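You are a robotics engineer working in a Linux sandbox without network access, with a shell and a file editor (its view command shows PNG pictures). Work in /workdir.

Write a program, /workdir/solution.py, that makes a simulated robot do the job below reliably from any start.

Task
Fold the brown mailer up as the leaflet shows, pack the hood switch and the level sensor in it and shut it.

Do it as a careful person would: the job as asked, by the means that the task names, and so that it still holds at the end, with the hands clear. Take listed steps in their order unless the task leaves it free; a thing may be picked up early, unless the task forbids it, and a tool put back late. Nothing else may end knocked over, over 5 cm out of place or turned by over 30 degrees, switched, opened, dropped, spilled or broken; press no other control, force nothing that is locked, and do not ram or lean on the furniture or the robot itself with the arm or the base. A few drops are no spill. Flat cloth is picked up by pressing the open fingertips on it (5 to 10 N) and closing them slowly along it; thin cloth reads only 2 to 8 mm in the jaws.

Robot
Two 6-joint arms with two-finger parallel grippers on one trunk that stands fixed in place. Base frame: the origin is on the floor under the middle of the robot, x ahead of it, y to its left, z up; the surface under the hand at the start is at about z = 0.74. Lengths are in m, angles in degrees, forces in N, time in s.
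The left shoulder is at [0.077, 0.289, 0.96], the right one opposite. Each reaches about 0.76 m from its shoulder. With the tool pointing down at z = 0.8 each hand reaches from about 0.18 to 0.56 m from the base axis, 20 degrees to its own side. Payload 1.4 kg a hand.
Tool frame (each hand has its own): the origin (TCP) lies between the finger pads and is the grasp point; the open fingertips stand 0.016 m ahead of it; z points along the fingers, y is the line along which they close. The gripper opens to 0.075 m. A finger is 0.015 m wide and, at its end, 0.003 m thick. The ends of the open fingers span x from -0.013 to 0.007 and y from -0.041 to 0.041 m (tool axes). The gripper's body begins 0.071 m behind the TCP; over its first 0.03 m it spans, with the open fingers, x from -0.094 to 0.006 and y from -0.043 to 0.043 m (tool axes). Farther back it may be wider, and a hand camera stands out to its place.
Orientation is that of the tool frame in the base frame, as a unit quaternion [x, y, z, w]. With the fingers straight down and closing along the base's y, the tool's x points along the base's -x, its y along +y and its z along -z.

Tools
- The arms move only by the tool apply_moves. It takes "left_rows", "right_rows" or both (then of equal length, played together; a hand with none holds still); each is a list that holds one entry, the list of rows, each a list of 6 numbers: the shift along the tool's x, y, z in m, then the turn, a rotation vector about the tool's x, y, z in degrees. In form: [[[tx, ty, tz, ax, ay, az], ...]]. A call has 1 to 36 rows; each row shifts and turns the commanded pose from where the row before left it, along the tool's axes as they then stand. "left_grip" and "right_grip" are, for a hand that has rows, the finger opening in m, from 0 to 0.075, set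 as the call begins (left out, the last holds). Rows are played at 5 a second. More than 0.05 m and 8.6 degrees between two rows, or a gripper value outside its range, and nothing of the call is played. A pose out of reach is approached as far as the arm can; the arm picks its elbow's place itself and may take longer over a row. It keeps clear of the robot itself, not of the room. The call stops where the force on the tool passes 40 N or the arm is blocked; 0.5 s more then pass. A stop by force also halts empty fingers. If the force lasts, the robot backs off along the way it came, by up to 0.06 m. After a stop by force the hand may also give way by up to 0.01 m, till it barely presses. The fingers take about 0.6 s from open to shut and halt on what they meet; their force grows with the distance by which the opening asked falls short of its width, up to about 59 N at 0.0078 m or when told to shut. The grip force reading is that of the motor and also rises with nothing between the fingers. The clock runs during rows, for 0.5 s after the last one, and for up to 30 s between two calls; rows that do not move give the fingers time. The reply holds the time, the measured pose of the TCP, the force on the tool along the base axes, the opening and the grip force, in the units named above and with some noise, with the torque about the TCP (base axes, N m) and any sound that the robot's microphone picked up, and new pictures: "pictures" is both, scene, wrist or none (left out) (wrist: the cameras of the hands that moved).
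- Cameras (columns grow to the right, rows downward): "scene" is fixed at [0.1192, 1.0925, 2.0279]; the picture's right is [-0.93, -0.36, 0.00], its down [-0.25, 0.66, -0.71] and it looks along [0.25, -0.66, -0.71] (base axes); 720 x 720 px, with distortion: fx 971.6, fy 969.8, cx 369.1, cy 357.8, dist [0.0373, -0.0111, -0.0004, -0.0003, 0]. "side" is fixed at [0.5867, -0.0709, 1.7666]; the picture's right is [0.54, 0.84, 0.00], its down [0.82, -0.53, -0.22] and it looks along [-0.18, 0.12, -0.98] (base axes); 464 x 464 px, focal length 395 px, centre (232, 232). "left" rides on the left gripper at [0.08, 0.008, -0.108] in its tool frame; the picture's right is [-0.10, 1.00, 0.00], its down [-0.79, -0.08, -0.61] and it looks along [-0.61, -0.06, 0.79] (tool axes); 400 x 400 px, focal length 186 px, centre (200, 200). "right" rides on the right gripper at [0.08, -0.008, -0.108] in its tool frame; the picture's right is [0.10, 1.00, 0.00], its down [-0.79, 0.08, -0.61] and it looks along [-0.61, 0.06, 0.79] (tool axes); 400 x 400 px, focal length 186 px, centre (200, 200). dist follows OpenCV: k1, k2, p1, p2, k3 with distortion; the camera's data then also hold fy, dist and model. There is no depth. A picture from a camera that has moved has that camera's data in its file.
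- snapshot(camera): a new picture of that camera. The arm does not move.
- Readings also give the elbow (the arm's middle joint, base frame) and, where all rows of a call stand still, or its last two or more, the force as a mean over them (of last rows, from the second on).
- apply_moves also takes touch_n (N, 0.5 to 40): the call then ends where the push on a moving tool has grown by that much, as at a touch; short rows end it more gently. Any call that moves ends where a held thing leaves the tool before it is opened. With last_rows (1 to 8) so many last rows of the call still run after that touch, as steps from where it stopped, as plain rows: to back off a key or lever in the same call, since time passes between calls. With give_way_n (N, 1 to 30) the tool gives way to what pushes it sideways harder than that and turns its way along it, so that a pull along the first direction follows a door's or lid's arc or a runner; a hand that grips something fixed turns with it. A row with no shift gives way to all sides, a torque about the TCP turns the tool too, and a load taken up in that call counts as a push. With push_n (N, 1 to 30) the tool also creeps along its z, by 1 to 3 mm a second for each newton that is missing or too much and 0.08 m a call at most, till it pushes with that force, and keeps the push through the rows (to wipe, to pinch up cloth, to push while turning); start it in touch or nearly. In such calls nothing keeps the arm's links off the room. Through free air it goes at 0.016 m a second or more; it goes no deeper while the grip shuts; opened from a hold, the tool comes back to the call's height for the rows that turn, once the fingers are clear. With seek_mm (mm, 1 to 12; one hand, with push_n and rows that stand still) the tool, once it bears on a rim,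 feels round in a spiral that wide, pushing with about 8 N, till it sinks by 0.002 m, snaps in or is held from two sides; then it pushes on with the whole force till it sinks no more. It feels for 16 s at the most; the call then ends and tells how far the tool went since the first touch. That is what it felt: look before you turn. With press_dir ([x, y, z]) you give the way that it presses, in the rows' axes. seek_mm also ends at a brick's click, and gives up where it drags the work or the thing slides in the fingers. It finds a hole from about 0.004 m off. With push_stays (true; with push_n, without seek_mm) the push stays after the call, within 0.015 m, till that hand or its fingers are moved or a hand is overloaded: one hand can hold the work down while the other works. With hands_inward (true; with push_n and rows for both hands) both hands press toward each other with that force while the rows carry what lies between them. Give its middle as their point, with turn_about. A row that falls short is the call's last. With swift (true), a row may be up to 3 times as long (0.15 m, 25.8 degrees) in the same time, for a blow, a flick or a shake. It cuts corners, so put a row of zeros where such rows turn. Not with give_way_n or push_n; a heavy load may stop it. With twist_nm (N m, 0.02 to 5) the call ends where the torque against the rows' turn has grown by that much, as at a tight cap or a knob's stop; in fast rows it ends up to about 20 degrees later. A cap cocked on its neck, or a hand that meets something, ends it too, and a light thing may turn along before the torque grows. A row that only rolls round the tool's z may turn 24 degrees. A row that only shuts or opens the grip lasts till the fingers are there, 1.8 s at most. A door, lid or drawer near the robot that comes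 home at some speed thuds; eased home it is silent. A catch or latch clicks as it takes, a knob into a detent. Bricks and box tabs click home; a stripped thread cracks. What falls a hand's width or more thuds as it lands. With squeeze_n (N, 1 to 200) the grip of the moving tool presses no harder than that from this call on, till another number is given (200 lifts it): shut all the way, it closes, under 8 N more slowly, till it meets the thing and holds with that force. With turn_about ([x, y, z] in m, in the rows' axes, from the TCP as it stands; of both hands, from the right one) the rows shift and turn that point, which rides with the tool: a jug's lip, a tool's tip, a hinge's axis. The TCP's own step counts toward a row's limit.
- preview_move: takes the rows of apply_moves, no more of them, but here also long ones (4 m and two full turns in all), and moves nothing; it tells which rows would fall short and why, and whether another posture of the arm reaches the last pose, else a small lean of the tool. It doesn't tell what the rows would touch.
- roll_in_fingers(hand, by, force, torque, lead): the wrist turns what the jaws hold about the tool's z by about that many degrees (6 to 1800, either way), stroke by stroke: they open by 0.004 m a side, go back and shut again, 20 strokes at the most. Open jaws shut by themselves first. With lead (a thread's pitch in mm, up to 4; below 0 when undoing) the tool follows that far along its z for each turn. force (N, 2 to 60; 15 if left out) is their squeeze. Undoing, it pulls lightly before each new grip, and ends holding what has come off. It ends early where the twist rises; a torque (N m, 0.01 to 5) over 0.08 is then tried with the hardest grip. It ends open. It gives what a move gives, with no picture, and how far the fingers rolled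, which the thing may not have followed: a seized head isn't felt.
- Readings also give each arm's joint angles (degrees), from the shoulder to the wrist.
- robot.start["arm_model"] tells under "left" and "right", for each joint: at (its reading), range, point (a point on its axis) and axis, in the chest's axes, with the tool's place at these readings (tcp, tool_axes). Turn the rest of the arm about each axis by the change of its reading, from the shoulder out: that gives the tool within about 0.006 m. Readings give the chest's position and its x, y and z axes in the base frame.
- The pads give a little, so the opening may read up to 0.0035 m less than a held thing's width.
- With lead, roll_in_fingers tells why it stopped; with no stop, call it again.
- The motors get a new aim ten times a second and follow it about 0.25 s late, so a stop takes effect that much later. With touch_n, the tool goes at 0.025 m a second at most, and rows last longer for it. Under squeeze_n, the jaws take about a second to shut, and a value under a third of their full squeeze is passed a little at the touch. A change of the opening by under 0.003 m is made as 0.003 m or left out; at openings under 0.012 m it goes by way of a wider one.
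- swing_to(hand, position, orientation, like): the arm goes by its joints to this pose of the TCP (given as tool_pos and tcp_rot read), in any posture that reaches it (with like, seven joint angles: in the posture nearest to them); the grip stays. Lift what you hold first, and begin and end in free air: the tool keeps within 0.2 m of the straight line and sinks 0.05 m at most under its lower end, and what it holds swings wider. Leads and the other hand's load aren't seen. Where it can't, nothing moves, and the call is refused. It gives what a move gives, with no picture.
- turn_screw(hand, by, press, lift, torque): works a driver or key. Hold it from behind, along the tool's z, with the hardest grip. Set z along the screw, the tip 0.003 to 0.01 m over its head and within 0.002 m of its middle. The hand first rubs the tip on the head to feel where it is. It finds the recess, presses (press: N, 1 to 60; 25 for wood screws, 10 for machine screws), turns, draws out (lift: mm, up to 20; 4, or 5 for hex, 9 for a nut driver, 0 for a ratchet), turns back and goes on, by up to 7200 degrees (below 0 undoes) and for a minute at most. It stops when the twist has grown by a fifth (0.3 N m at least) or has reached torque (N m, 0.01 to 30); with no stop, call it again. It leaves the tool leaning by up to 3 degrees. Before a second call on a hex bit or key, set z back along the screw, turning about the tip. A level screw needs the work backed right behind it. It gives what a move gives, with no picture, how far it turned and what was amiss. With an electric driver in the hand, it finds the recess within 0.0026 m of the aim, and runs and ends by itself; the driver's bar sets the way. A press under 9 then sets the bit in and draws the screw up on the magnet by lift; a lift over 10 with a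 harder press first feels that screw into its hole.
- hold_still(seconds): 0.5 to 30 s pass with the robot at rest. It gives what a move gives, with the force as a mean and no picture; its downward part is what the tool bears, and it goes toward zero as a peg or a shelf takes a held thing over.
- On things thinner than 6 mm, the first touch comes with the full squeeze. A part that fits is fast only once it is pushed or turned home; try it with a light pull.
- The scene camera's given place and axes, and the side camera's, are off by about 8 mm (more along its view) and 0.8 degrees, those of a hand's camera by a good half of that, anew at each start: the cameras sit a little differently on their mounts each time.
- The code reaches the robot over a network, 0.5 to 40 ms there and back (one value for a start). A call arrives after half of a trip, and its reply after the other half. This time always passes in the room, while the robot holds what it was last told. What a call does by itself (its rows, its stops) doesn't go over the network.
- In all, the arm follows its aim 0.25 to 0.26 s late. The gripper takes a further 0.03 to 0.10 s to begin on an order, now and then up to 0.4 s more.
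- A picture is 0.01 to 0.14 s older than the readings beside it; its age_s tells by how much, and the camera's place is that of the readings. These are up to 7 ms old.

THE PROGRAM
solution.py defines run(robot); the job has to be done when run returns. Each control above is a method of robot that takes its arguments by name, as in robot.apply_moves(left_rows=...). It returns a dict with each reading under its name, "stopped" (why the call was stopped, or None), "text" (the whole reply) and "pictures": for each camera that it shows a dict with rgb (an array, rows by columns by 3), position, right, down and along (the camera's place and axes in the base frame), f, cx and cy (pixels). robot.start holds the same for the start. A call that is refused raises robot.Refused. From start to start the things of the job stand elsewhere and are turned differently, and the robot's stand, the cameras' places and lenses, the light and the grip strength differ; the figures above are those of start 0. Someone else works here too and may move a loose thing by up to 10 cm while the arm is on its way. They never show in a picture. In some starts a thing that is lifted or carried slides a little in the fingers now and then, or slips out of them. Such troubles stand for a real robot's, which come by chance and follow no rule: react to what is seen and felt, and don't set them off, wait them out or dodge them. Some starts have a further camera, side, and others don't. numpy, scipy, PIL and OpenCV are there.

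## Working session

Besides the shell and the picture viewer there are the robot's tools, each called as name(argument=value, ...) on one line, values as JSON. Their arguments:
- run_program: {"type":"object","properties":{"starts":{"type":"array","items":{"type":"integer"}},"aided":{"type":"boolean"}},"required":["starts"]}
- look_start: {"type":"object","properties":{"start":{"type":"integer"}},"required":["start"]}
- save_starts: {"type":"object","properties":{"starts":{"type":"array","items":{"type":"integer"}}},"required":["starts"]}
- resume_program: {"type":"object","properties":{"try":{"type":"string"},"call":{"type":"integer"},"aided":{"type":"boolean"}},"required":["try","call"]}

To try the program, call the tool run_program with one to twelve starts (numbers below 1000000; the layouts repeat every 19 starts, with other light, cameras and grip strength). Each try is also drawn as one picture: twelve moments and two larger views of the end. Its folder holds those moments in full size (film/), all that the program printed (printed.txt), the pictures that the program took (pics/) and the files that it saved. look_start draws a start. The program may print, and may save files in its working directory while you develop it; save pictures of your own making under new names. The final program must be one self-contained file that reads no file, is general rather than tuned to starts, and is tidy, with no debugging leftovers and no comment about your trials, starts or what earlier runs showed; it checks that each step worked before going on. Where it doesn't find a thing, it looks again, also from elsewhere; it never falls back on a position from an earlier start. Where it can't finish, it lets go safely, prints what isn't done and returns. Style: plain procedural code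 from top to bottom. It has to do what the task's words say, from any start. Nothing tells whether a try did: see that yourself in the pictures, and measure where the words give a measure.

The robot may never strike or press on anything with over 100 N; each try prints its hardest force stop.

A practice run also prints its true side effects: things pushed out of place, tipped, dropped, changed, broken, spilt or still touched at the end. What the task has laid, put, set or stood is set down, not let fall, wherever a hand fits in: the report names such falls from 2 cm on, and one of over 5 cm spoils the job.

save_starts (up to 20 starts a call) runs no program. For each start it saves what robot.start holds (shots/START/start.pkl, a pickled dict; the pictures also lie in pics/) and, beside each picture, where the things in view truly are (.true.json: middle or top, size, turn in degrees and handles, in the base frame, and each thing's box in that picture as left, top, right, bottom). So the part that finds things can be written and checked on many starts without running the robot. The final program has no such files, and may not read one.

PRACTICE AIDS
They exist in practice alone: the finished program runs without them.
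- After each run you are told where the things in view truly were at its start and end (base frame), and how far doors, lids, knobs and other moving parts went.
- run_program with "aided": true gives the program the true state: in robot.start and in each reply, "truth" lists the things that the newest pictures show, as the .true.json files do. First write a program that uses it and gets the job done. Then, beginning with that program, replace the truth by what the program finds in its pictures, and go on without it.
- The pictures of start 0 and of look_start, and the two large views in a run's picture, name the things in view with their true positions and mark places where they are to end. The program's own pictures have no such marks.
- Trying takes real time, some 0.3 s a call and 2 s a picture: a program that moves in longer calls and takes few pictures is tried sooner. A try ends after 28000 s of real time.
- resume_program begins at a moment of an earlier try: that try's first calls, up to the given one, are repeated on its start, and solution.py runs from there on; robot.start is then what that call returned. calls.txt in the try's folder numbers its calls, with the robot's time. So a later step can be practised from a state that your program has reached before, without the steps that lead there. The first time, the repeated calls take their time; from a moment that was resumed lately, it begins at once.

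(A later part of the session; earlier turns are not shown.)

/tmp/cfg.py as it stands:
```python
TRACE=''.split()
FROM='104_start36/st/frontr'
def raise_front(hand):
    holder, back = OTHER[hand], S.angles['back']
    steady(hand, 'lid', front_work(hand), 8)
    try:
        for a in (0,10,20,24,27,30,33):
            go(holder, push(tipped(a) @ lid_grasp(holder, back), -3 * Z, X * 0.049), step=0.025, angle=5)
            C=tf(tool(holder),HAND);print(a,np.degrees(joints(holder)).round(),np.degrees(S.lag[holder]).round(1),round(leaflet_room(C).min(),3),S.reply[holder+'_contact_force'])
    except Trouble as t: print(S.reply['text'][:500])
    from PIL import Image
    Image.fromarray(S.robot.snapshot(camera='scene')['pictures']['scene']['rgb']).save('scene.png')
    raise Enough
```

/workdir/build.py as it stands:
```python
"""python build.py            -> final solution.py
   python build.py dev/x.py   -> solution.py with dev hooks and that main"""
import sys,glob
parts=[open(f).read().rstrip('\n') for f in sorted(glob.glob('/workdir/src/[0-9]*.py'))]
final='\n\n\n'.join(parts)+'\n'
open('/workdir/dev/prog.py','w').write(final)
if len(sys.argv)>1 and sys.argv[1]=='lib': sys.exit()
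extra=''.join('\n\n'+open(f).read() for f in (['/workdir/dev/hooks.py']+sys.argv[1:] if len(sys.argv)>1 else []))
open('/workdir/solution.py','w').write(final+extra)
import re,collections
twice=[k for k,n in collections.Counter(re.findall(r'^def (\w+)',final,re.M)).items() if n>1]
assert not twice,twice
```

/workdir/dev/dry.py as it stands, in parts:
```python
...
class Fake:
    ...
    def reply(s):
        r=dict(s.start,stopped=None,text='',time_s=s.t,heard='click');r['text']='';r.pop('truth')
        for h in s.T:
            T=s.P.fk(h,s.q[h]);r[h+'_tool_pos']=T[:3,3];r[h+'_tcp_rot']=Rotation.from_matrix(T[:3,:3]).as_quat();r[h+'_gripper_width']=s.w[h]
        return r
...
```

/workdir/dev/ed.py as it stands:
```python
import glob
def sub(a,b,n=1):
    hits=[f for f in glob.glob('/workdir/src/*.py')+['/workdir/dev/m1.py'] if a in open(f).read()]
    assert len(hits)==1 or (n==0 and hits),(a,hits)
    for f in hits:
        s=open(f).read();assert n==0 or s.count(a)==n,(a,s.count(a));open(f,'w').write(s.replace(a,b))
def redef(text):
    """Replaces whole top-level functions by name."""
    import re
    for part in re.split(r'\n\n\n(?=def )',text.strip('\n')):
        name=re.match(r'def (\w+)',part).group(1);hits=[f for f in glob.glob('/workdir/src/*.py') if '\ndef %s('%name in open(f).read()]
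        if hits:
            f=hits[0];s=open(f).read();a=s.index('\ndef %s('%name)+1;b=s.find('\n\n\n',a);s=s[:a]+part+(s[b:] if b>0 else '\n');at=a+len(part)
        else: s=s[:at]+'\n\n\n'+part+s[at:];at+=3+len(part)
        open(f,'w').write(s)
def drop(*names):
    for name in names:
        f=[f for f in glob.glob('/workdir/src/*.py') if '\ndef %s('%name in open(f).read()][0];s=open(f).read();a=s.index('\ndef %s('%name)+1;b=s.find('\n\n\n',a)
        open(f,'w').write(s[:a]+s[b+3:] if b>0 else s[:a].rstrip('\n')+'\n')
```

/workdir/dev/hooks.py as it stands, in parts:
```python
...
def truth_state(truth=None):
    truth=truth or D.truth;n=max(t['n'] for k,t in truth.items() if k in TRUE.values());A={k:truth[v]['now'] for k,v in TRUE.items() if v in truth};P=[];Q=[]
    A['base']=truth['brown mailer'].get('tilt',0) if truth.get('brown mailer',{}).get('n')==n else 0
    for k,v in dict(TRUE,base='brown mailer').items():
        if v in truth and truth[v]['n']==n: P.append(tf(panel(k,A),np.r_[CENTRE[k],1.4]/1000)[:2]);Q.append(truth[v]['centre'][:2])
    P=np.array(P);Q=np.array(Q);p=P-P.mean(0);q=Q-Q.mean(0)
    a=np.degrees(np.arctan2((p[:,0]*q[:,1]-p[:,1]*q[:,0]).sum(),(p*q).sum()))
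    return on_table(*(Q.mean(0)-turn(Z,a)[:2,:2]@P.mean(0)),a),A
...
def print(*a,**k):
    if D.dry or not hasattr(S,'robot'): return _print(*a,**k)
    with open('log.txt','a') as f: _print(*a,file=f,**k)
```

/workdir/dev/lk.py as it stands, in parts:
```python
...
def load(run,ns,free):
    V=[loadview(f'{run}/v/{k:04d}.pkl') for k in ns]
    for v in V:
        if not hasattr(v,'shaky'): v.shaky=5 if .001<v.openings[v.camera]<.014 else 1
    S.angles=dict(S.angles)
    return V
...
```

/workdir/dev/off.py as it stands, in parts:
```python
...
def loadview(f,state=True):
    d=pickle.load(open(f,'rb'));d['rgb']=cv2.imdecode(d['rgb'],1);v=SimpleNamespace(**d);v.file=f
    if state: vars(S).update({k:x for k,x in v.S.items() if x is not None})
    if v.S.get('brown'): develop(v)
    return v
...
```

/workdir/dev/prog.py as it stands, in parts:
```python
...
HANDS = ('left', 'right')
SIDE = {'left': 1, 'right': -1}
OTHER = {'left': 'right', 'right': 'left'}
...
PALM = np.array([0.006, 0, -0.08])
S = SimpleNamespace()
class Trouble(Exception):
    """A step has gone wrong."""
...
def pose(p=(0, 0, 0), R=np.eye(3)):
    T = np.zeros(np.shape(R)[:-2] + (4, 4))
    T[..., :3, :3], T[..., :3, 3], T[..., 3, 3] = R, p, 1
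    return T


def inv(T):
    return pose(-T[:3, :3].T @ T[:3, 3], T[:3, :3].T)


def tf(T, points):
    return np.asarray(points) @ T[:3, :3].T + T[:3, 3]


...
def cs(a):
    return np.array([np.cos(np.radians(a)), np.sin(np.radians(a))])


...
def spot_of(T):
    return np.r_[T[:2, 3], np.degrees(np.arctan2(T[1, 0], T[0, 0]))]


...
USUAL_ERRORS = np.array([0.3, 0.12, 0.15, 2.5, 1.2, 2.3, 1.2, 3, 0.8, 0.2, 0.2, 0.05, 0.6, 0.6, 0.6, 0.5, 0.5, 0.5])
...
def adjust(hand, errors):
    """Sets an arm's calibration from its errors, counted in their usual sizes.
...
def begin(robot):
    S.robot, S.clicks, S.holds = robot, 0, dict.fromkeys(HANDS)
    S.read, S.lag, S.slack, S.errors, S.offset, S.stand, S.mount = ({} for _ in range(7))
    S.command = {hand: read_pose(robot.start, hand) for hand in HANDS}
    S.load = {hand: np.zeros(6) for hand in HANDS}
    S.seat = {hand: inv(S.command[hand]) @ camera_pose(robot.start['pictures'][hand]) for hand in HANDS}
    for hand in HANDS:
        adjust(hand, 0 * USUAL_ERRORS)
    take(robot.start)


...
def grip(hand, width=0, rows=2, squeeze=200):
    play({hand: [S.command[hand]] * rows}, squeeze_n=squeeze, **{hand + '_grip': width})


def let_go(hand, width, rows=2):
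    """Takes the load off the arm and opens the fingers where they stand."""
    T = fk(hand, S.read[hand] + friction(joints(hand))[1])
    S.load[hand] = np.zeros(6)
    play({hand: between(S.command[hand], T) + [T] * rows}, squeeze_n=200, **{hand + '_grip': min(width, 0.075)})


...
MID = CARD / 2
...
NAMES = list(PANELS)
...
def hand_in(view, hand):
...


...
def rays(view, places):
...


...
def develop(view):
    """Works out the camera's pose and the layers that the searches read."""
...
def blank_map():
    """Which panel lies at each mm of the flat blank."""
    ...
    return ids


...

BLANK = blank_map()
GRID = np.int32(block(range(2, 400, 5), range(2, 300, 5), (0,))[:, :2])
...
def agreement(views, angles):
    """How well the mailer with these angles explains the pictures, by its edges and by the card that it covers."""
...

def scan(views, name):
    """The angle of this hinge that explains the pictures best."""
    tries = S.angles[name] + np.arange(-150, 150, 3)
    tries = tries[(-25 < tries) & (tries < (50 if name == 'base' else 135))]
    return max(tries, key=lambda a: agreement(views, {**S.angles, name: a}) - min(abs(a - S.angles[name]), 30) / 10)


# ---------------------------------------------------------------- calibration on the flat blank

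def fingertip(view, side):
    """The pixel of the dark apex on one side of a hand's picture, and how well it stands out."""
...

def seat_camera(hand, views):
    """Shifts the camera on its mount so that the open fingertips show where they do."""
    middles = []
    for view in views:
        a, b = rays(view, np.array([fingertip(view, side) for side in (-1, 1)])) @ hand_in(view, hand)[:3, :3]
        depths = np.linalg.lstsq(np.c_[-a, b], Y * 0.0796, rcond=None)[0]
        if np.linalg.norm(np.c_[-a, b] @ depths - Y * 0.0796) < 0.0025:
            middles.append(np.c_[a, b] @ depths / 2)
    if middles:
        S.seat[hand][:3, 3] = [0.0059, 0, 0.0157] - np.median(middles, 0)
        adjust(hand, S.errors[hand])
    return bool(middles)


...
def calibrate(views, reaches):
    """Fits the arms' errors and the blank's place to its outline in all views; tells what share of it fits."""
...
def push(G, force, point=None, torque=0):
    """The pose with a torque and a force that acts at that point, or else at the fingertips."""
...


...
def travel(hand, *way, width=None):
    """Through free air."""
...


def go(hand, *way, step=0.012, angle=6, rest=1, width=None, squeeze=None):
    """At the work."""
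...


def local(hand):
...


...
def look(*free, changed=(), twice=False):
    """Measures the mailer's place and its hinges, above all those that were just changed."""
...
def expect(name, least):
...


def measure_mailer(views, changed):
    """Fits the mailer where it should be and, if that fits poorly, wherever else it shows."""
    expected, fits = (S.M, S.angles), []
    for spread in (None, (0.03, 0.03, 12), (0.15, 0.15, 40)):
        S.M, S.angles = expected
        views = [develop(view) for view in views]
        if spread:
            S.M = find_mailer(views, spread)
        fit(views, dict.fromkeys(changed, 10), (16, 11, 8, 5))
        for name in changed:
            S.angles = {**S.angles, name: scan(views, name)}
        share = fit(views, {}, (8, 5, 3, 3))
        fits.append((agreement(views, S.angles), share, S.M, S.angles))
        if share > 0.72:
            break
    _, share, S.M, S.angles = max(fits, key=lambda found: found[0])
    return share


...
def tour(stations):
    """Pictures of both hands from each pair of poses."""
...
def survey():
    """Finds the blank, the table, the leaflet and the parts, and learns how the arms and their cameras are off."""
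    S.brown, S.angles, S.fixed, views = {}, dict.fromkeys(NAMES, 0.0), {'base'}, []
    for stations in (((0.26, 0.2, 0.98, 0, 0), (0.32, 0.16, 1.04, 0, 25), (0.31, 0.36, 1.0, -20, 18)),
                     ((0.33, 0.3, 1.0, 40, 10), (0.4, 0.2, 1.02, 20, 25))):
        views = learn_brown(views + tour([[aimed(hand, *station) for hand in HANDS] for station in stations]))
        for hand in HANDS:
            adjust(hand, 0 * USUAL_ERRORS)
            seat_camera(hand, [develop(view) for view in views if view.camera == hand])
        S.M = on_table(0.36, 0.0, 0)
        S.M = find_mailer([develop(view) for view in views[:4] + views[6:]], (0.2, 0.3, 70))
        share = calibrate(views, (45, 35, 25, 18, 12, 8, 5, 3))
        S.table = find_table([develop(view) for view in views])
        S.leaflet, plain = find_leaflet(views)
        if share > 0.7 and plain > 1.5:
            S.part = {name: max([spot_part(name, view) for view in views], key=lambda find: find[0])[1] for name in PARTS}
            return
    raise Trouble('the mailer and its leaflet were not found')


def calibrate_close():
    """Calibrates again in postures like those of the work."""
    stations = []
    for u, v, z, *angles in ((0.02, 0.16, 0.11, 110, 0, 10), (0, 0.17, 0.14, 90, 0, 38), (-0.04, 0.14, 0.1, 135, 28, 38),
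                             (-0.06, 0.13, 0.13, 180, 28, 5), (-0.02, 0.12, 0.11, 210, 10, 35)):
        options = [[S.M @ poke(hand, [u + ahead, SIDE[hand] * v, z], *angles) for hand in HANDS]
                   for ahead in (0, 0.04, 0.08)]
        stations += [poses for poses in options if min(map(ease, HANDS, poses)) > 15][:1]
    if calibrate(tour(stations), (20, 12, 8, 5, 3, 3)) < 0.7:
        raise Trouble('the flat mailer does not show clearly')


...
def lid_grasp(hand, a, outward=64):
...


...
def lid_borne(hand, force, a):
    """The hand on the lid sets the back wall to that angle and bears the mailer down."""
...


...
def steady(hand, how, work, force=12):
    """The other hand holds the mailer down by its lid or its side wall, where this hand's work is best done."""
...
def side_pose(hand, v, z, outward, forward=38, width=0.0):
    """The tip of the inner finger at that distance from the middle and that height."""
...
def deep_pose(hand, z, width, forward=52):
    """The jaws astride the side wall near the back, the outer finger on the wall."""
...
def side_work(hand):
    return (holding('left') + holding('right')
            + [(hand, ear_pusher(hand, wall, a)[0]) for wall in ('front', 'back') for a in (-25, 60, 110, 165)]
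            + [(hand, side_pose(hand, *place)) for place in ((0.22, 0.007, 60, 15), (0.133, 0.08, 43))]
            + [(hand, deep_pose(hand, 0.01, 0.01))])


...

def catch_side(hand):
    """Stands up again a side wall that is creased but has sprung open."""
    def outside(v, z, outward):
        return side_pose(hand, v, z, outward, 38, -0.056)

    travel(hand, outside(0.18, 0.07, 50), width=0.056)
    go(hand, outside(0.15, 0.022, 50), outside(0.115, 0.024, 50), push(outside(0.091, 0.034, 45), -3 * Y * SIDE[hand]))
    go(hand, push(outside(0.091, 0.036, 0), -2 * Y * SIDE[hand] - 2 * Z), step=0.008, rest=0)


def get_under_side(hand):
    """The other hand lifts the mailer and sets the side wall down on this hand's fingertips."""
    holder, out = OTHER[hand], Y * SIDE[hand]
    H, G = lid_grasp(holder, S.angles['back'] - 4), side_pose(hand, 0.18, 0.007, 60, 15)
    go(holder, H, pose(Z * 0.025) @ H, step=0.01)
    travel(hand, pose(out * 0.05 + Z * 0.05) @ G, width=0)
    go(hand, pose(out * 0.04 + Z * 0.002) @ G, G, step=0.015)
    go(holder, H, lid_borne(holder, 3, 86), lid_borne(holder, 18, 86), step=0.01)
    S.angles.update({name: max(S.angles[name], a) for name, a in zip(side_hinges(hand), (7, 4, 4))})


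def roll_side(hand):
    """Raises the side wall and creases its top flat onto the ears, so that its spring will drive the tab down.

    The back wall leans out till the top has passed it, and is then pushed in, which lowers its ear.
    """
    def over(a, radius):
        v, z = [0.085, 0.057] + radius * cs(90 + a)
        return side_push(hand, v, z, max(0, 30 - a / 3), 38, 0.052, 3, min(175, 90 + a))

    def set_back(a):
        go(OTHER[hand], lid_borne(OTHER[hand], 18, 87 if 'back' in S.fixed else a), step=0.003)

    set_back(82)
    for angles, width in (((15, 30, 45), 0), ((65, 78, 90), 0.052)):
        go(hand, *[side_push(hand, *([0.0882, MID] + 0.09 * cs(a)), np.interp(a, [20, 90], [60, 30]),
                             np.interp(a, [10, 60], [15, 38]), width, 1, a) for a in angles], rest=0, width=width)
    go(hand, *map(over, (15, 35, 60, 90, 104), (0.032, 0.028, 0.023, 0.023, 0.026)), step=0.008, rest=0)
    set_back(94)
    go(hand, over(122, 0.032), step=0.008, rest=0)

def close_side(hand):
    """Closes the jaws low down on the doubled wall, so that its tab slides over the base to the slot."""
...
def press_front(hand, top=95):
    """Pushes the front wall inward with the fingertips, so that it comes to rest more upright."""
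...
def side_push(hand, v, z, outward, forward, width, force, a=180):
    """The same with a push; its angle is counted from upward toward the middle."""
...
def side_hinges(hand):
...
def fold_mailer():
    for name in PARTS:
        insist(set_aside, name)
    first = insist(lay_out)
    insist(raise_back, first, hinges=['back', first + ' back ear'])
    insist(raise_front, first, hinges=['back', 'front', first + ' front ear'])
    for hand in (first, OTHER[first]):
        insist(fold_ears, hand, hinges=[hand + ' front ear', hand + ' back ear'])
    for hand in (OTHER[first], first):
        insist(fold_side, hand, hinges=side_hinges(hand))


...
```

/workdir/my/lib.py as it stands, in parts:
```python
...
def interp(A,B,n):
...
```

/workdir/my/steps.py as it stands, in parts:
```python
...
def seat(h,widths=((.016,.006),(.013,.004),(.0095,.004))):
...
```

```bash
cd /workdir && cat > /tmp/a.py <<'E'
exec(open('/workdir/dev/off.py').read())
np.set_printoptions(precision=1)
for run in sorted(glob.glob('/workdir/runs/119_*')):
    st=pickle.load(open(glob.glob(run+'/st/back?.pkl')[0],'rb'));vars(S).update(st[0]);out=[]
    V=[pickle.load(open(f,'rb')) for f in sorted(glob.glob(run+'/v/*.pkl')) if int(f[-8:-4])<=st[1]]
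    for h in HANDS:
        R=[]
        for d in V[:6]+V[-10:]:
            if d['camera']!=h or d['openings'][h]<.074: continue
            v=SimpleNamespace(**d);v.rgb=cv2.imdecode(d['rgb'],1);develop(v)
            a,b=rays(v,np.array([fingertip(v,s) for s in(-1,1)]))@hand_in(v,h)[:3,:3];dd=np.linalg.lstsq(np.c_[-a,b],Y*.0796,rcond=None)[0]
            R.append(np.r_[np.linalg.norm(np.c_[-a,b]@dd-Y*.0796),[.0059,0,.0157]-np.c_[a,b]@dd/2-S.seat[h][:3,3]]*1000)
        R=np.array(R);g=R[R[:,0]<1];m=np.median(g[:,1:],0);out+=[h[0],''.join('+' if r[0]<1 and np.linalg.norm(r[1:]-m)<1.5 else 'x' if r[0]<1 else '.' for r in R),m,S.errors[h][12:15]*.6]
    print(run[-2:],*out)
E
python /tmp/a.py
```

```text
66 l ++.x.+++ [-0.4  0.9 -0.4] [-0.3  0.  -0.1] r ..++.+++ [ 4.2  1.2 -8.7] [ 2.2  0.7 -1.6]
67 l +..x.+++ [-0.4 -0.4 -1.3] [ 0.  -0.1  0.5] r +++..+++ [0.8 0.6 0.4] [ 0.  -0.1 -0.4]
68 l +x...+++ [ 0.9 -0.7 -0.6] [ 0.4 -0.   0.3] r ..+..x++ [-0.4  0.7 -0.3] [-0.  -0.1  0.3]
69 l ++.x.x++ [ 0.3 -0.1  0.2] [0.1 0.3 0. ] r +++..x++ [-1.  -0.4 -0.4] [-0.   0.1  0.3]
70 l +....+++ [ 0.2 -0.4  0.2] [-0.1  0.1  0. ] r +++..+++ [ 0.5  0.8 -0.5] [ 0.4 -0.3  0.1]
71 l +.+..+++ [ 0.5 -0.5  0.1] [ 0.5 -0.  -0.2] r +++..+++ [1.1 0.4 0.7] [0.2 0.1 0.3]
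72 l +.++.+++ [-0.1  0.2 -0.1] [ 0.   0.  -0.3] r +.+..x++ [-0.5  0.5 -0.4] [-0.  -0.   0.1]
73 l .+...x++ [ 3.2  0.5 -7. ] [ 2.9  1.3 -1.1] r +.+..+++ [-0.1 -0.2 -0.1] [-0.1 -0.3  0. ]
75 l +x+..+++ [ 0.8 -0.8  0.8] [ 0.1 -0.   0.2] r +.+..x++ [0.3 0.2 0.3] [ 0.6 -0.3  0.1]
82 l +....x++ [ 0.2 -0.9 -0.4] [0.5 0.2 0.4] r +++x.+++ [0.6 0.6 0.3] [ 0.  0. -0.]
83 l +x+..+++ [-1.3  0.  -0.8] [ 0.3 -0.  -0. ] r +.+..+++ [-0.4  0.2 -1. ] [-0.1 -0.1  0.4]
84 l ++....++ [ 0.  -1.3 -0.5] [-0.3  0.   0.2] r +x+..+++ [-0.9 -0.1 -0.3] [ 0.2 -0.1  0.3]
```

```bash
cd /workdir && PYTHONPATH=dev python - <<'E'
from ed import *
redef('''
def seat_camera(hand, views):
    """Shifts the camera on its mount so that the open fingertips show where they do in most pictures."""
    for view in [develop(view) for view in views if view.camera == hand]:
        tips = np.array([fingertip(view, side) for side in (-1, 1)])
        a, b = rays(view, tips) @ (view.pose @ inv(S.seat[hand]))[:3, :3]
        depths = np.linalg.lstsq(np.c_[-a, b], Y * 0.0796, rcond=None)[0]
        if np.linalg.norm(np.c_[-a, b] @ depths - Y * 0.0796) < 0.001:
            S.tips[hand].append(np.c_[a, b] @ depths / 2)
    if S.tips[hand]:
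        S.seat[hand][:3, 3] = [0.0059, 0, 0.0157] - np.median(S.tips[hand], 0)
        adjust(hand, S.errors[hand])
''')
sub("seat_camera(hand, [develop(view) for view in views if view.camera == hand])","seat_camera(hand, views)")
sub("""    S.load = {hand: np.zeros(6) for hand in HANDS}
    S.seat =""","""    S.load = {hand: np.zeros(6) for hand in HANDS}
    S.tips = {hand: [] for hand in HANDS}
    S.seat =""")
sub("""    if calibrate(tour(stations), (20, 12, 8, 5, 3, 3)) < 0.7:""","""    views = tour(stations)
    for hand in HANDS:
        seat_camera(hand, views)
    if calibrate(views, (20, 12, 8, 5, 3, 3)) < 0.7:""")
sub("for a in (-25, 60, 110, 165)]","for a in (-36, 60, 110, 165)]")
E
cat > /tmp/a.py <<'E'
exec(open('/workdir/dev/off.py').read())
np.set_printoptions(precision=1)
for n in (66,73,68,82,70,72):
    run=f'/workdir/runs/119_start{n}'
    st=pickle.load(open(glob.glob(run+'/st/back?.pkl')[0],'rb'))
    fs=[f for f in sorted(glob.glob(run+'/v/*.pkl')) if int(f[-8:-4])<=st[1]]
    V=[loadview(f) for f in fs[:6]+fs[-10:]];vars(S).update(st[0]);S.tips={h:[] for h in HANDS};S.angles=dict.fromkeys(NAMES,0.)
    for h in HANDS: adjust(h,0*USUAL_ERRORS)
    out=[]
    for W,re in((V[:6],(45, 35, 25, 18, 12, 8, 5, 3)),(V[6:],(20,12,8,5,3,3))):
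        for h in HANDS: seat_camera(h,W)
        M=truth_state(W[-1].truth)[0];S.M=M;sh=calibrate(W,re);out+=[round(sh,2),spot_of(inv(M)@S.M)*[1000,1000,1]]
    print(n,*out,*[round(float(np.sqrt((S.errors[h]**2).mean())),1) for h in HANDS],*[S.errors[h][12:15] for h in HANDS])
E
python /tmp/a.py
```

```text
66 0.99 [-0.4  1.6  0.1] 0.96 [-0.7  1.3 -0.1] 0.4 0.3 [0.  0.2 0.4] [ 0.2 -0.3  0.1]
73 0.92 [-0.2 -5.3  0.1] 0.97 [-0.7 -4.9 -0.3] 0.8 0.7 [0.3 0.3 1. ] [-0.2 -0.3  0.4]
68 0.98 [-0.4  0.9 -0. ] 0.94 [-0.1  1.  -0. ] 0.4 0.5 [-0.   0.2  0.8] [ 0.1 -0.2  0.5]
82 0.98 [0.1 0.8 0.1] 0.95 [-1.   0.6 -0.2] 0.6 0.5 [-0.3  0.2  0.5] [ 0.1 -0.   0.1]
70 0.99 [-0.8 -3.5 -0. ] 0.97 [-1.3 -4.2 -0.1] 0.6 0.3 [-0.   0.3  0.2] [-0.1 -0.7  0.1]
72 0.99 [-1.7  1.9  0. ] 0.97 [-0.4  1.7  0.2] 0.4 0.5 [-0.   0.  -0.4] [0.2 0.  0.7]
```

```bash
cd /workdir && PYTHONPATH=dev python - <<'E'
from ed import *
redef('''
def scan(views, name):
    """The angles that explain the pictures best if this hinge has moved; a side wall's top moves with its neighbours."""
    if name.endswith('top'):
        tries = [dict(zip(side_hinges(name.split()[0]), (outer, *curl))) for outer in range(0, 91, 5) for curl in CURLS]
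    else:
        tries = [{name: a} for a in S.angles[name] + np.arange(-150, 150, 3) if -25 < a < (50 if name == 'base' else 135)]
    return max([{**S.angles, **angles} for angles in tries],
               key=lambda angles: agreement(views, angles) - min(abs(angles[name] - S.angles[name]), 30) / 10)
''')
sub("S.angles = {**S.angles, name: scan(views, name)}","S.angles = scan(views, name)")
sub("BLANK = blank_map()","CURLS = ((0, 0), (22, 3), (45, 15), (48, 42), (48, 70), (88, 91))\nBLANK = blank_map()")
redef('''
def catch_side(hand):
    """Stands up again a side wall that is creased but has sprung open."""
    def outside(v, z, outward):
        return side_pose(hand, v, z, outward, 38, -0.056)

    travel(hand, outside(0.21, 0.07, 50), width=0.056)
    go(hand, *[outside(v, z, 50) for v, z in ((0.2, 0.016), (0.14, 0.016), (0.115, 0.024))],
       push(outside(0.091, 0.034, 45), -3 * Y * SIDE[hand]))
    go(hand, push(outside(0.091, 0.036, 0), -2 * Y * SIDE[hand] - 2 * Z), step=0.008, rest=0)


def bear_down(holder, force, off=0):
    """The side wall's top only goes down between the others while the back wall leans out a very little."""
    return lid_borne(holder, force, 89 if 'back' in S.fixed else 87 + off)


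def get_under_side(hand):
    """The other hand lifts the mailer and sets the side wall down on this hand's fingertips."""
    holder, out = OTHER[hand], Y * SIDE[hand]
    H, G = lid_grasp(holder, S.angles['back'] - 4), side_pose(hand, 0.18, 0.007, 60, 15)
    go(holder, H, pose(Z * 0.025) @ H, step=0.01)
    travel(hand, pose(out * 0.05 + Z * 0.05) @ G, width=0)
    go(hand, pose(out * 0.04 + Z * 0.002) @ G, G, step=0.015)
    go(holder, H, bear_down(holder, 3), bear_down(holder, 18), step=0.01)
    S.angles.update({name: max(S.angles[name], a) for name, a in zip(side_hinges(hand), (7, 4, 4))})


def roll_side(hand):
    """Raises the side wall and creases its top flat onto the ears, so that its spring will drive the tab down."""
    for angles, width in (((15, 30, 45), 0), ((65, 78, 90), 0.052)):
        go(hand, *[side_push(hand, *([0.0882, MID] + 0.09 * cs(a)), np.interp(a, [20, 90], [60, 30]),
                             np.interp(a, [10, 60], [15, 38]), width, 1, a) for a in angles], rest=0, width=width)
    go(hand, *[side_push(hand, *([0.085, 0.057] + radius * cs(a)), max(0, 60 - a / 3), 38, 0.052, 3, min(175, a))
               for a, radius in ((105, 0.032), (125, 0.028), (150, 0.023), (180, 0.023), (212, 0.032))],
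       step=0.008, rest=0)


def lock_side(hand, clicks):
    """The jaws loosely keep the tab over its slot while the palm presses on the wall's top until the tab clicks."""
    holder, G = OTHER[hand], deep_pose(hand, 0.013, 0.0095)
    go(hand, pose(Z * 0.006) @ G, step=0.004, rest=4, width=0.014)
    for width, off in ((0.0094, 0), (0.0088, 0), (0.0102, 0), (0.0094, -3), (0.0094, 2.5)):
        if off:
            go(holder, bear_down(holder, 12, off), step=0.004)
        grip(hand, width, 4)
        home = S.clicks > clicks
        for force in (10, 16, 21, 26):
            go(hand, push(G, -force * Z, tf(G, PALM)), step=0.003, rest=2)
            if S.reply[hand + '_contact_force'][2] > (18 if home else 28):
                break
        go(hand, local(hand))
        go(hand, pose(Z * 0.006) @ G, step=0.004, rest=4, width=0.014)
        if S.clicks > clicks:
            break
    go(holder, lid_borne(holder, 10, 90), step=0.004, rest=0)
    let_go(hand, 0.026)
    go(hand, side_pose(hand, 0.086, 0.07, 0), step=0.02, rest=0)


def fold_side(hand):
    holder, (outer, top, inner) = OTHER[hand], side_hinges(hand)
    clicks, stood = S.clicks, S.angles[outer] > 80 and S.angles[top] > 70
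    steady(hand, 'lid', side_work(hand))
    if S.angles['front'] < 84:
        press_front(hand)
        look(hand, changed=['front'])
    if S.angles[top] + S.angles[inner] < 40:
        get_under_side(hand)
        look()
        roll_side(hand)
    else:
        go(holder, bear_down(holder, 18))
        catch_side(hand)
    S.angles.update({outer: 90, top: 90, inner: 90})
    close_side(hand)
    lock_side(hand, clicks)
    look(hand, changed=[top])
    expect(outer, 80)
    if S.clicks == clicks and not stood:
        raise Trouble('the tab of the %s side wall has not clicked' % hand)
    locked = {outer: 89.5, top: 90.5, inner: 89, hand + ' front ear': 89.5, hand + ' back ear': 89.5,
              'front': 89.5, 'back': 91}
    S.angles.update(locked)
    S.fixed.update(locked)
''')
sub("hinges=side_hinges(hand))","hinges=[hand + ' top'])")
E
cat dev/lk.py | cut -c1-250
```

```text
exec(open('/workdir/dev/off.py').read())
import time
def cases(runs):
    for run in runs:
        if not os.path.exists(run+'/looks.pkl'): continue
        for ns,free,changed in pickle.load(open(run+'/looks.pkl','rb')): yield run,ns,free,changed
def load(run,ns,free):
    V=[loadview(f'{run}/v/{k:04d}.pkl') for k in ns]
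    for v in V:
        if not hasattr(v,'shaky'): v.shaky=5 if .001<v.openings[v.camera]<.014 else 1
    S.angles=dict(S.angles)
    return V
def reference(V):
    keep=S.M,dict(S.angles);T=V[-1].truth;M,A=truth_state(T);A={k:a for k,a in A.items() if k=='base' or T[TRUE[k]]['n']>=V[0].n}
    S.M=M;S.angles.update(A);sh=fit(V,{},(12,8,5,3,3));R=S.M;S.M,S.angles=keep;[develop(v) for v in V]
    return R,A,sh
```

```bash
cd /workdir && wc -l src/*.py && cat dev/lk.py && cat b.sh && cat src/65_sides.py
```

```text
  110 src/00_maths.py
  255 src/10_arm.py
   64 src/20_model.py
  278 src/30_sight.py
   54 src/40_calibrate.py
   83 src/45_room.py
   60 src/50_work.py
  101 src/52_look.py
   90 src/53_hold.py
  100 src/55_plan.py
  177 src/60_walls.py
  183 src/65_sides.py
  154 src/70_parts.py
  221 src/75_lid.py
   80 src/90_run.py
 2010 total
exec(open('/workdir/dev/off.py').read())
import time
def cases(runs):
    for run in runs:
        if not os.path.exists(run+'/looks.pkl'): continue
        for ns,free,changed in pickle.load(open(run+'/looks.pkl','rb')): yield run,ns,free,changed
def load(run,ns,free):
    V=[loadview(f'{run}/v/{k:04d}.pkl') for k in ns]
    for v in V:
        if not hasattr(v,'shaky'): v.shaky=5 if .001<v.openings[v.camera]<.014 else 1
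    S.angles=dict(S.angles)
    return V
def reference(V):
    keep=S.M,dict(S.angles);T=V[-1].truth;M,A=truth_state(T);A={k:a for k,a in A.items() if k=='base' or T[TRUE[k]]['n']>=V[0].n}
    S.M=M;S.angles.update(A);sh=fit(V,{},(12,8,5,3,3));R=S.M;S.M,S.angles=keep;[develop(v) for v in V]
    return R,A,sh
#!/bin/bash
# b.sh [run/stage] [trace names] [last stage] [python]
cd /workdir
{ echo "TRACE='$2'.split()"; [ -n "$1" ] && echo "FROM='${1%/*}/st/${1##*/}'"; [ -n "$3" ] && echo "LAST='$3'"; echo "$4"; } > /tmp/cfg.py
python build.py dev/m1.py /tmp/cfg.py && python -c "
import pickle,sys,solution
if '$1': print('resume call',pickle.load(open('runs/${1%/*}/st/${1##*/}.pkl','rb'))[1])"
# ---------------------------------------------------------------- the ears and the side walls

def ear_pusher(hand, wall, a):
    """The fingertips on the outer face of an ear that is folded so far, and the way that they push."""
    B = panel('%s %s ear' % (hand, wall), {wall: min(S.angles[wall], 89), '%s %s ear' % (hand, wall): a})
    if wall == 'front':
        p = [-0.063, SIDE[hand] * 0.121, -0.003]
        stance = [np.interp(a, [0, 60, 110, 165], angles)
                  for angles in ((245, 215, 210, 210), (35, 22, 15, -3), (28, 39, 45, 45))]
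    else:
        p = [np.interp(a, [60, 140], [0.072, 0.066]), SIDE[hand] * 0.117, -0.003]
        stance = 225, np.interp(a, [0, 110], [7, 40]), 48
    return poke(hand, tf(B, p), *stance), B[:3, 2]


def side_pose(hand, v, z, outward, forward=38, width=0.0):
    """The tip of the inner finger at that distance from the middle and that height."""
    R = turn(X, -SIDE[hand] * outward) @ turn(Y, -forward) @ DOWN
    return tool_at(np.array([-0.003, SIDE[hand] * v, z]), R, TIP - Y * SIDE[hand] * width / 2)


def deep_pose(hand, z, width, forward=52):
    """The jaws astride the side wall near the back, the outer finger on the wall."""
    return pose(X * 0.036) @ side_pose(hand, 0.0902 - width, z, 0, forward, width)


def side_work(hand):
    return (holding('left') + holding('right')
            + [(hand, ear_pusher(hand, wall, a)[0]) for wall in ('front', 'back') for a in (-36, 60, 110, 165)]
            + [(hand, side_pose(hand, *place)) for place in ((0.22, 0.007, 60, 15), (0.133, 0.08, 43))]
            + [(hand, deep_pose(hand, 0.01, 0.01))])


def push_ear(hand, wall, top=165):
    """Pushes the ear inward, nearly flat against its wall, so that it stays at a right angle."""
    name = '%s %s ear' % (hand, wall)
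    first = S.angles[name]

    def pushing(a, share=1):
        G, way = ear_pusher(hand, wall, a)
        return push(G, way * share * np.clip(0.2 * (a - first), 0, 2.2))

    G = ear_pusher(hand, wall, first - 25)[0]
    off = unit(Y * SIDE[hand] + Z * (wall == 'front' or first > 30))
    travel(hand, pose(off * 0.05 + Z * 0.05) @ G, width=0)
    go(hand, pose(off * 0.035) @ G, G, step=0.015, rest=0)
    go(hand, *map(pushing, np.linspace(first - 15, top, 15)), step=0.007, rest=10)
    G = ear_pusher(hand, wall, 75)[0]
    go(hand, *[pushing(a, (a - 85) / (top - 85)) for a in np.linspace(top, 85, 5)[1:]], G, drawn_back(G, 0.08),
       step=0.02, rest=0)
    S.angles[name] = 92


def fold_ears(hand):
    steady(hand, 'lid', side_work(hand))
    for wall in ('front', 'back'):
        name = '%s %s ear' % (hand, wall)
        if S.angles[name] < 75:
            push_ear(hand, wall)
            look(hand, changed=[name], twice=True)
            expect(name, 75)


def catch_side(hand):
    """Stands up again a side wall that is creased but has sprung open."""
    def outside(v, z, outward):
        return side_pose(hand, v, z, outward, 38, -0.056)

    travel(hand, outside(0.21, 0.07, 50), width=0.056)
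    go(hand, *[outside(v, z, 50) for v, z in ((0.2, 0.016), (0.14, 0.016), (0.115, 0.024))],
       push(outside(0.091, 0.034, 45), -3 * Y * SIDE[hand]))
    go(hand, push(outside(0.091, 0.036, 0), -2 * Y * SIDE[hand] - 2 * Z), step=0.008, rest=0)


def bear_down(holder, force, off=0):
    """The side wall's top only goes down between the others while the back wall leans out a very little."""
    return lid_borne(holder, force, 89 if 'back' in S.fixed else 87 + off)


def get_under_side(hand):
    """The other hand lifts the mailer and sets the side wall down on this hand's fingertips."""
    holder, out = OTHER[hand], Y * SIDE[hand]
    H, G = lid_grasp(holder, S.angles['back'] - 4), side_pose(hand, 0.18, 0.007, 60, 15)
    go(holder, H, pose(Z * 0.025) @ H, step=0.01)
    travel(hand, pose(out * 0.05 + Z * 0.05) @ G, width=0)
    go(hand, pose(out * 0.04 + Z * 0.002) @ G, G, step=0.015)
    go(holder, H, bear_down(holder, 3), bear_down(holder, 18), step=0.01)
    S.angles.update({name: max(S.angles[name], a) for name, a in zip(side_hinges(hand), (7, 4, 4))})


def roll_side(hand):
    """Raises the side wall and creases its top flat onto the ears, so that its spring will drive the tab down."""
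    for angles, width in (((15, 30, 45), 0), ((65, 78, 90), 0.052)):
        go(hand, *[side_push(hand, *([0.0882, MID] + 0.09 * cs(a)), np.interp(a, [20, 90], [60, 30]),
                             np.interp(a, [10, 60], [15, 38]), width, 1, a) for a in angles], rest=0, width=width)
    go(hand, *[side_push(hand, *([0.085, 0.057] + radius * cs(a)), max(0, 60 - a / 3), 38, 0.052, 3, min(175, a))
               for a, radius in ((105, 0.032), (125, 0.028), (150, 0.023), (180, 0.023), (212, 0.032))],
       step=0.008, rest=0)


def close_side(hand):
    """Closes the jaws low down on the doubled wall, so that its tab slides over the base to the slot."""
    for width, z, force in ((0.038, 0.024, 1.5), (0.029, 0.017, 1.5), (0.019, 0.014, 0), (0.003, 0.014, 0)):
        go(hand, push(deep_pose(hand, z, max(width, 0.009), 44), -force * Z), step=0.008, rest=3, width=width)
        if tf(local(hand), TIP)[2] > z + 0.022:
            raise Trouble('the %s side wall does not roll over' % hand)


def press_front(hand, top=95):
    """Pushes the front wall inward with the fingertips, so that it comes to rest more upright."""
    first = S.angles['front']

    def pushing(a, force):
        B = panel('front', {'front': a})
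        return push(poke(hand, tf(B, [-0.092, SIDE[hand] * 0.045, -0.003]), 100, np.interp(a, [80, 150], [38, 25]), 22),
                    force * (B[:3, 2] - 0.3 * Z))

    G = pushing(first - 25, 0)[0]
    travel(hand, drawn_back(G, 0.07), width=0)
    go(hand, G, step=0.015, rest=0)
    go(hand, pushing(first, 0), pushing(top, 6.5), step=0.006, rest=0)
    wait(6)
    go(hand, pushing(85, 0), G, drawn_back(G, 0.07), rest=0)
    S.angles['front'] = 87


def side_push(hand, v, z, outward, forward, width, force, a=180):
    """The same with a push; its angle is counted from upward toward the middle."""
    return push(side_pose(hand, v, z, outward, forward, width), turn(X, SIDE[hand] * a) @ Z * force,
                np.array([-0.003, SIDE[hand] * v, z]))


def lock_side(hand, clicks):
    """The jaws loosely keep the tab over its slot while the palm presses on the wall's top until the tab clicks."""
    holder, G = OTHER[hand], deep_pose(hand, 0.013, 0.0095)
    go(hand, pose(Z * 0.006) @ G, step=0.004, rest=4, width=0.014)
    for width, off in ((0.0094, 0), (0.0088, 0), (0.0102, 0), (0.0094, -3), (0.0094, 2.5)):
        if off:
            go(holder, bear_down(holder, 12, off), step=0.004)
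        grip(hand, width, 4)
        home = S.clicks > clicks
        for force in (10, 16, 21, 26):
            go(hand, push(G, -force * Z, tf(G, PALM)), step=0.003, rest=2)
            if S.reply[hand + '_contact_force'][2] > (18 if home else 28):
                break
        go(hand, local(hand))
        go(hand, pose(Z * 0.006) @ G, step=0.004, rest=4, width=0.014)
        if S.clicks > clicks:
            break
    go(holder, lid_borne(holder, 10, 90), step=0.004, rest=0)
    let_go(hand, 0.026)
    go(hand, side_pose(hand, 0.086, 0.07, 0), step=0.02, rest=0)


def side_hinges(hand):
    return [hand + ' outer', hand + ' top', hand + ' inner']


def fold_side(hand):
    holder, (outer, top, inner) = OTHER[hand], side_hinges(hand)
    clicks, stood = S.clicks, S.angles[outer] > 80 and S.angles[top] > 70
    steady(hand, 'lid', side_work(hand))
    if S.angles['front'] < 84:
        press_front(hand)
        look(hand, changed=['front'])
    if S.angles[top] + S.angles[inner] < 40:
        get_under_side(hand)
        look()
        roll_side(hand)
    else:
        go(holder, bear_down(holder, 18))
        catch_side(hand)
    S.angles.update({outer: 90, top: 90, inner: 90})
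    close_side(hand)
    lock_side(hand, clicks)
    look(hand, changed=[top])
    expect(outer, 80)
    if S.clicks == clicks and not stood:
        raise Trouble('the tab of the %s side wall has not clicked' % hand)
    locked = {outer: 89.5, top: 90.5, inner: 89, hand + ' front ear': 89.5, hand + ' back ear': 89.5,
              'front': 89.5, 'back': 91}
    S.angles.update(locked)
    S.fixed.update(locked)
```

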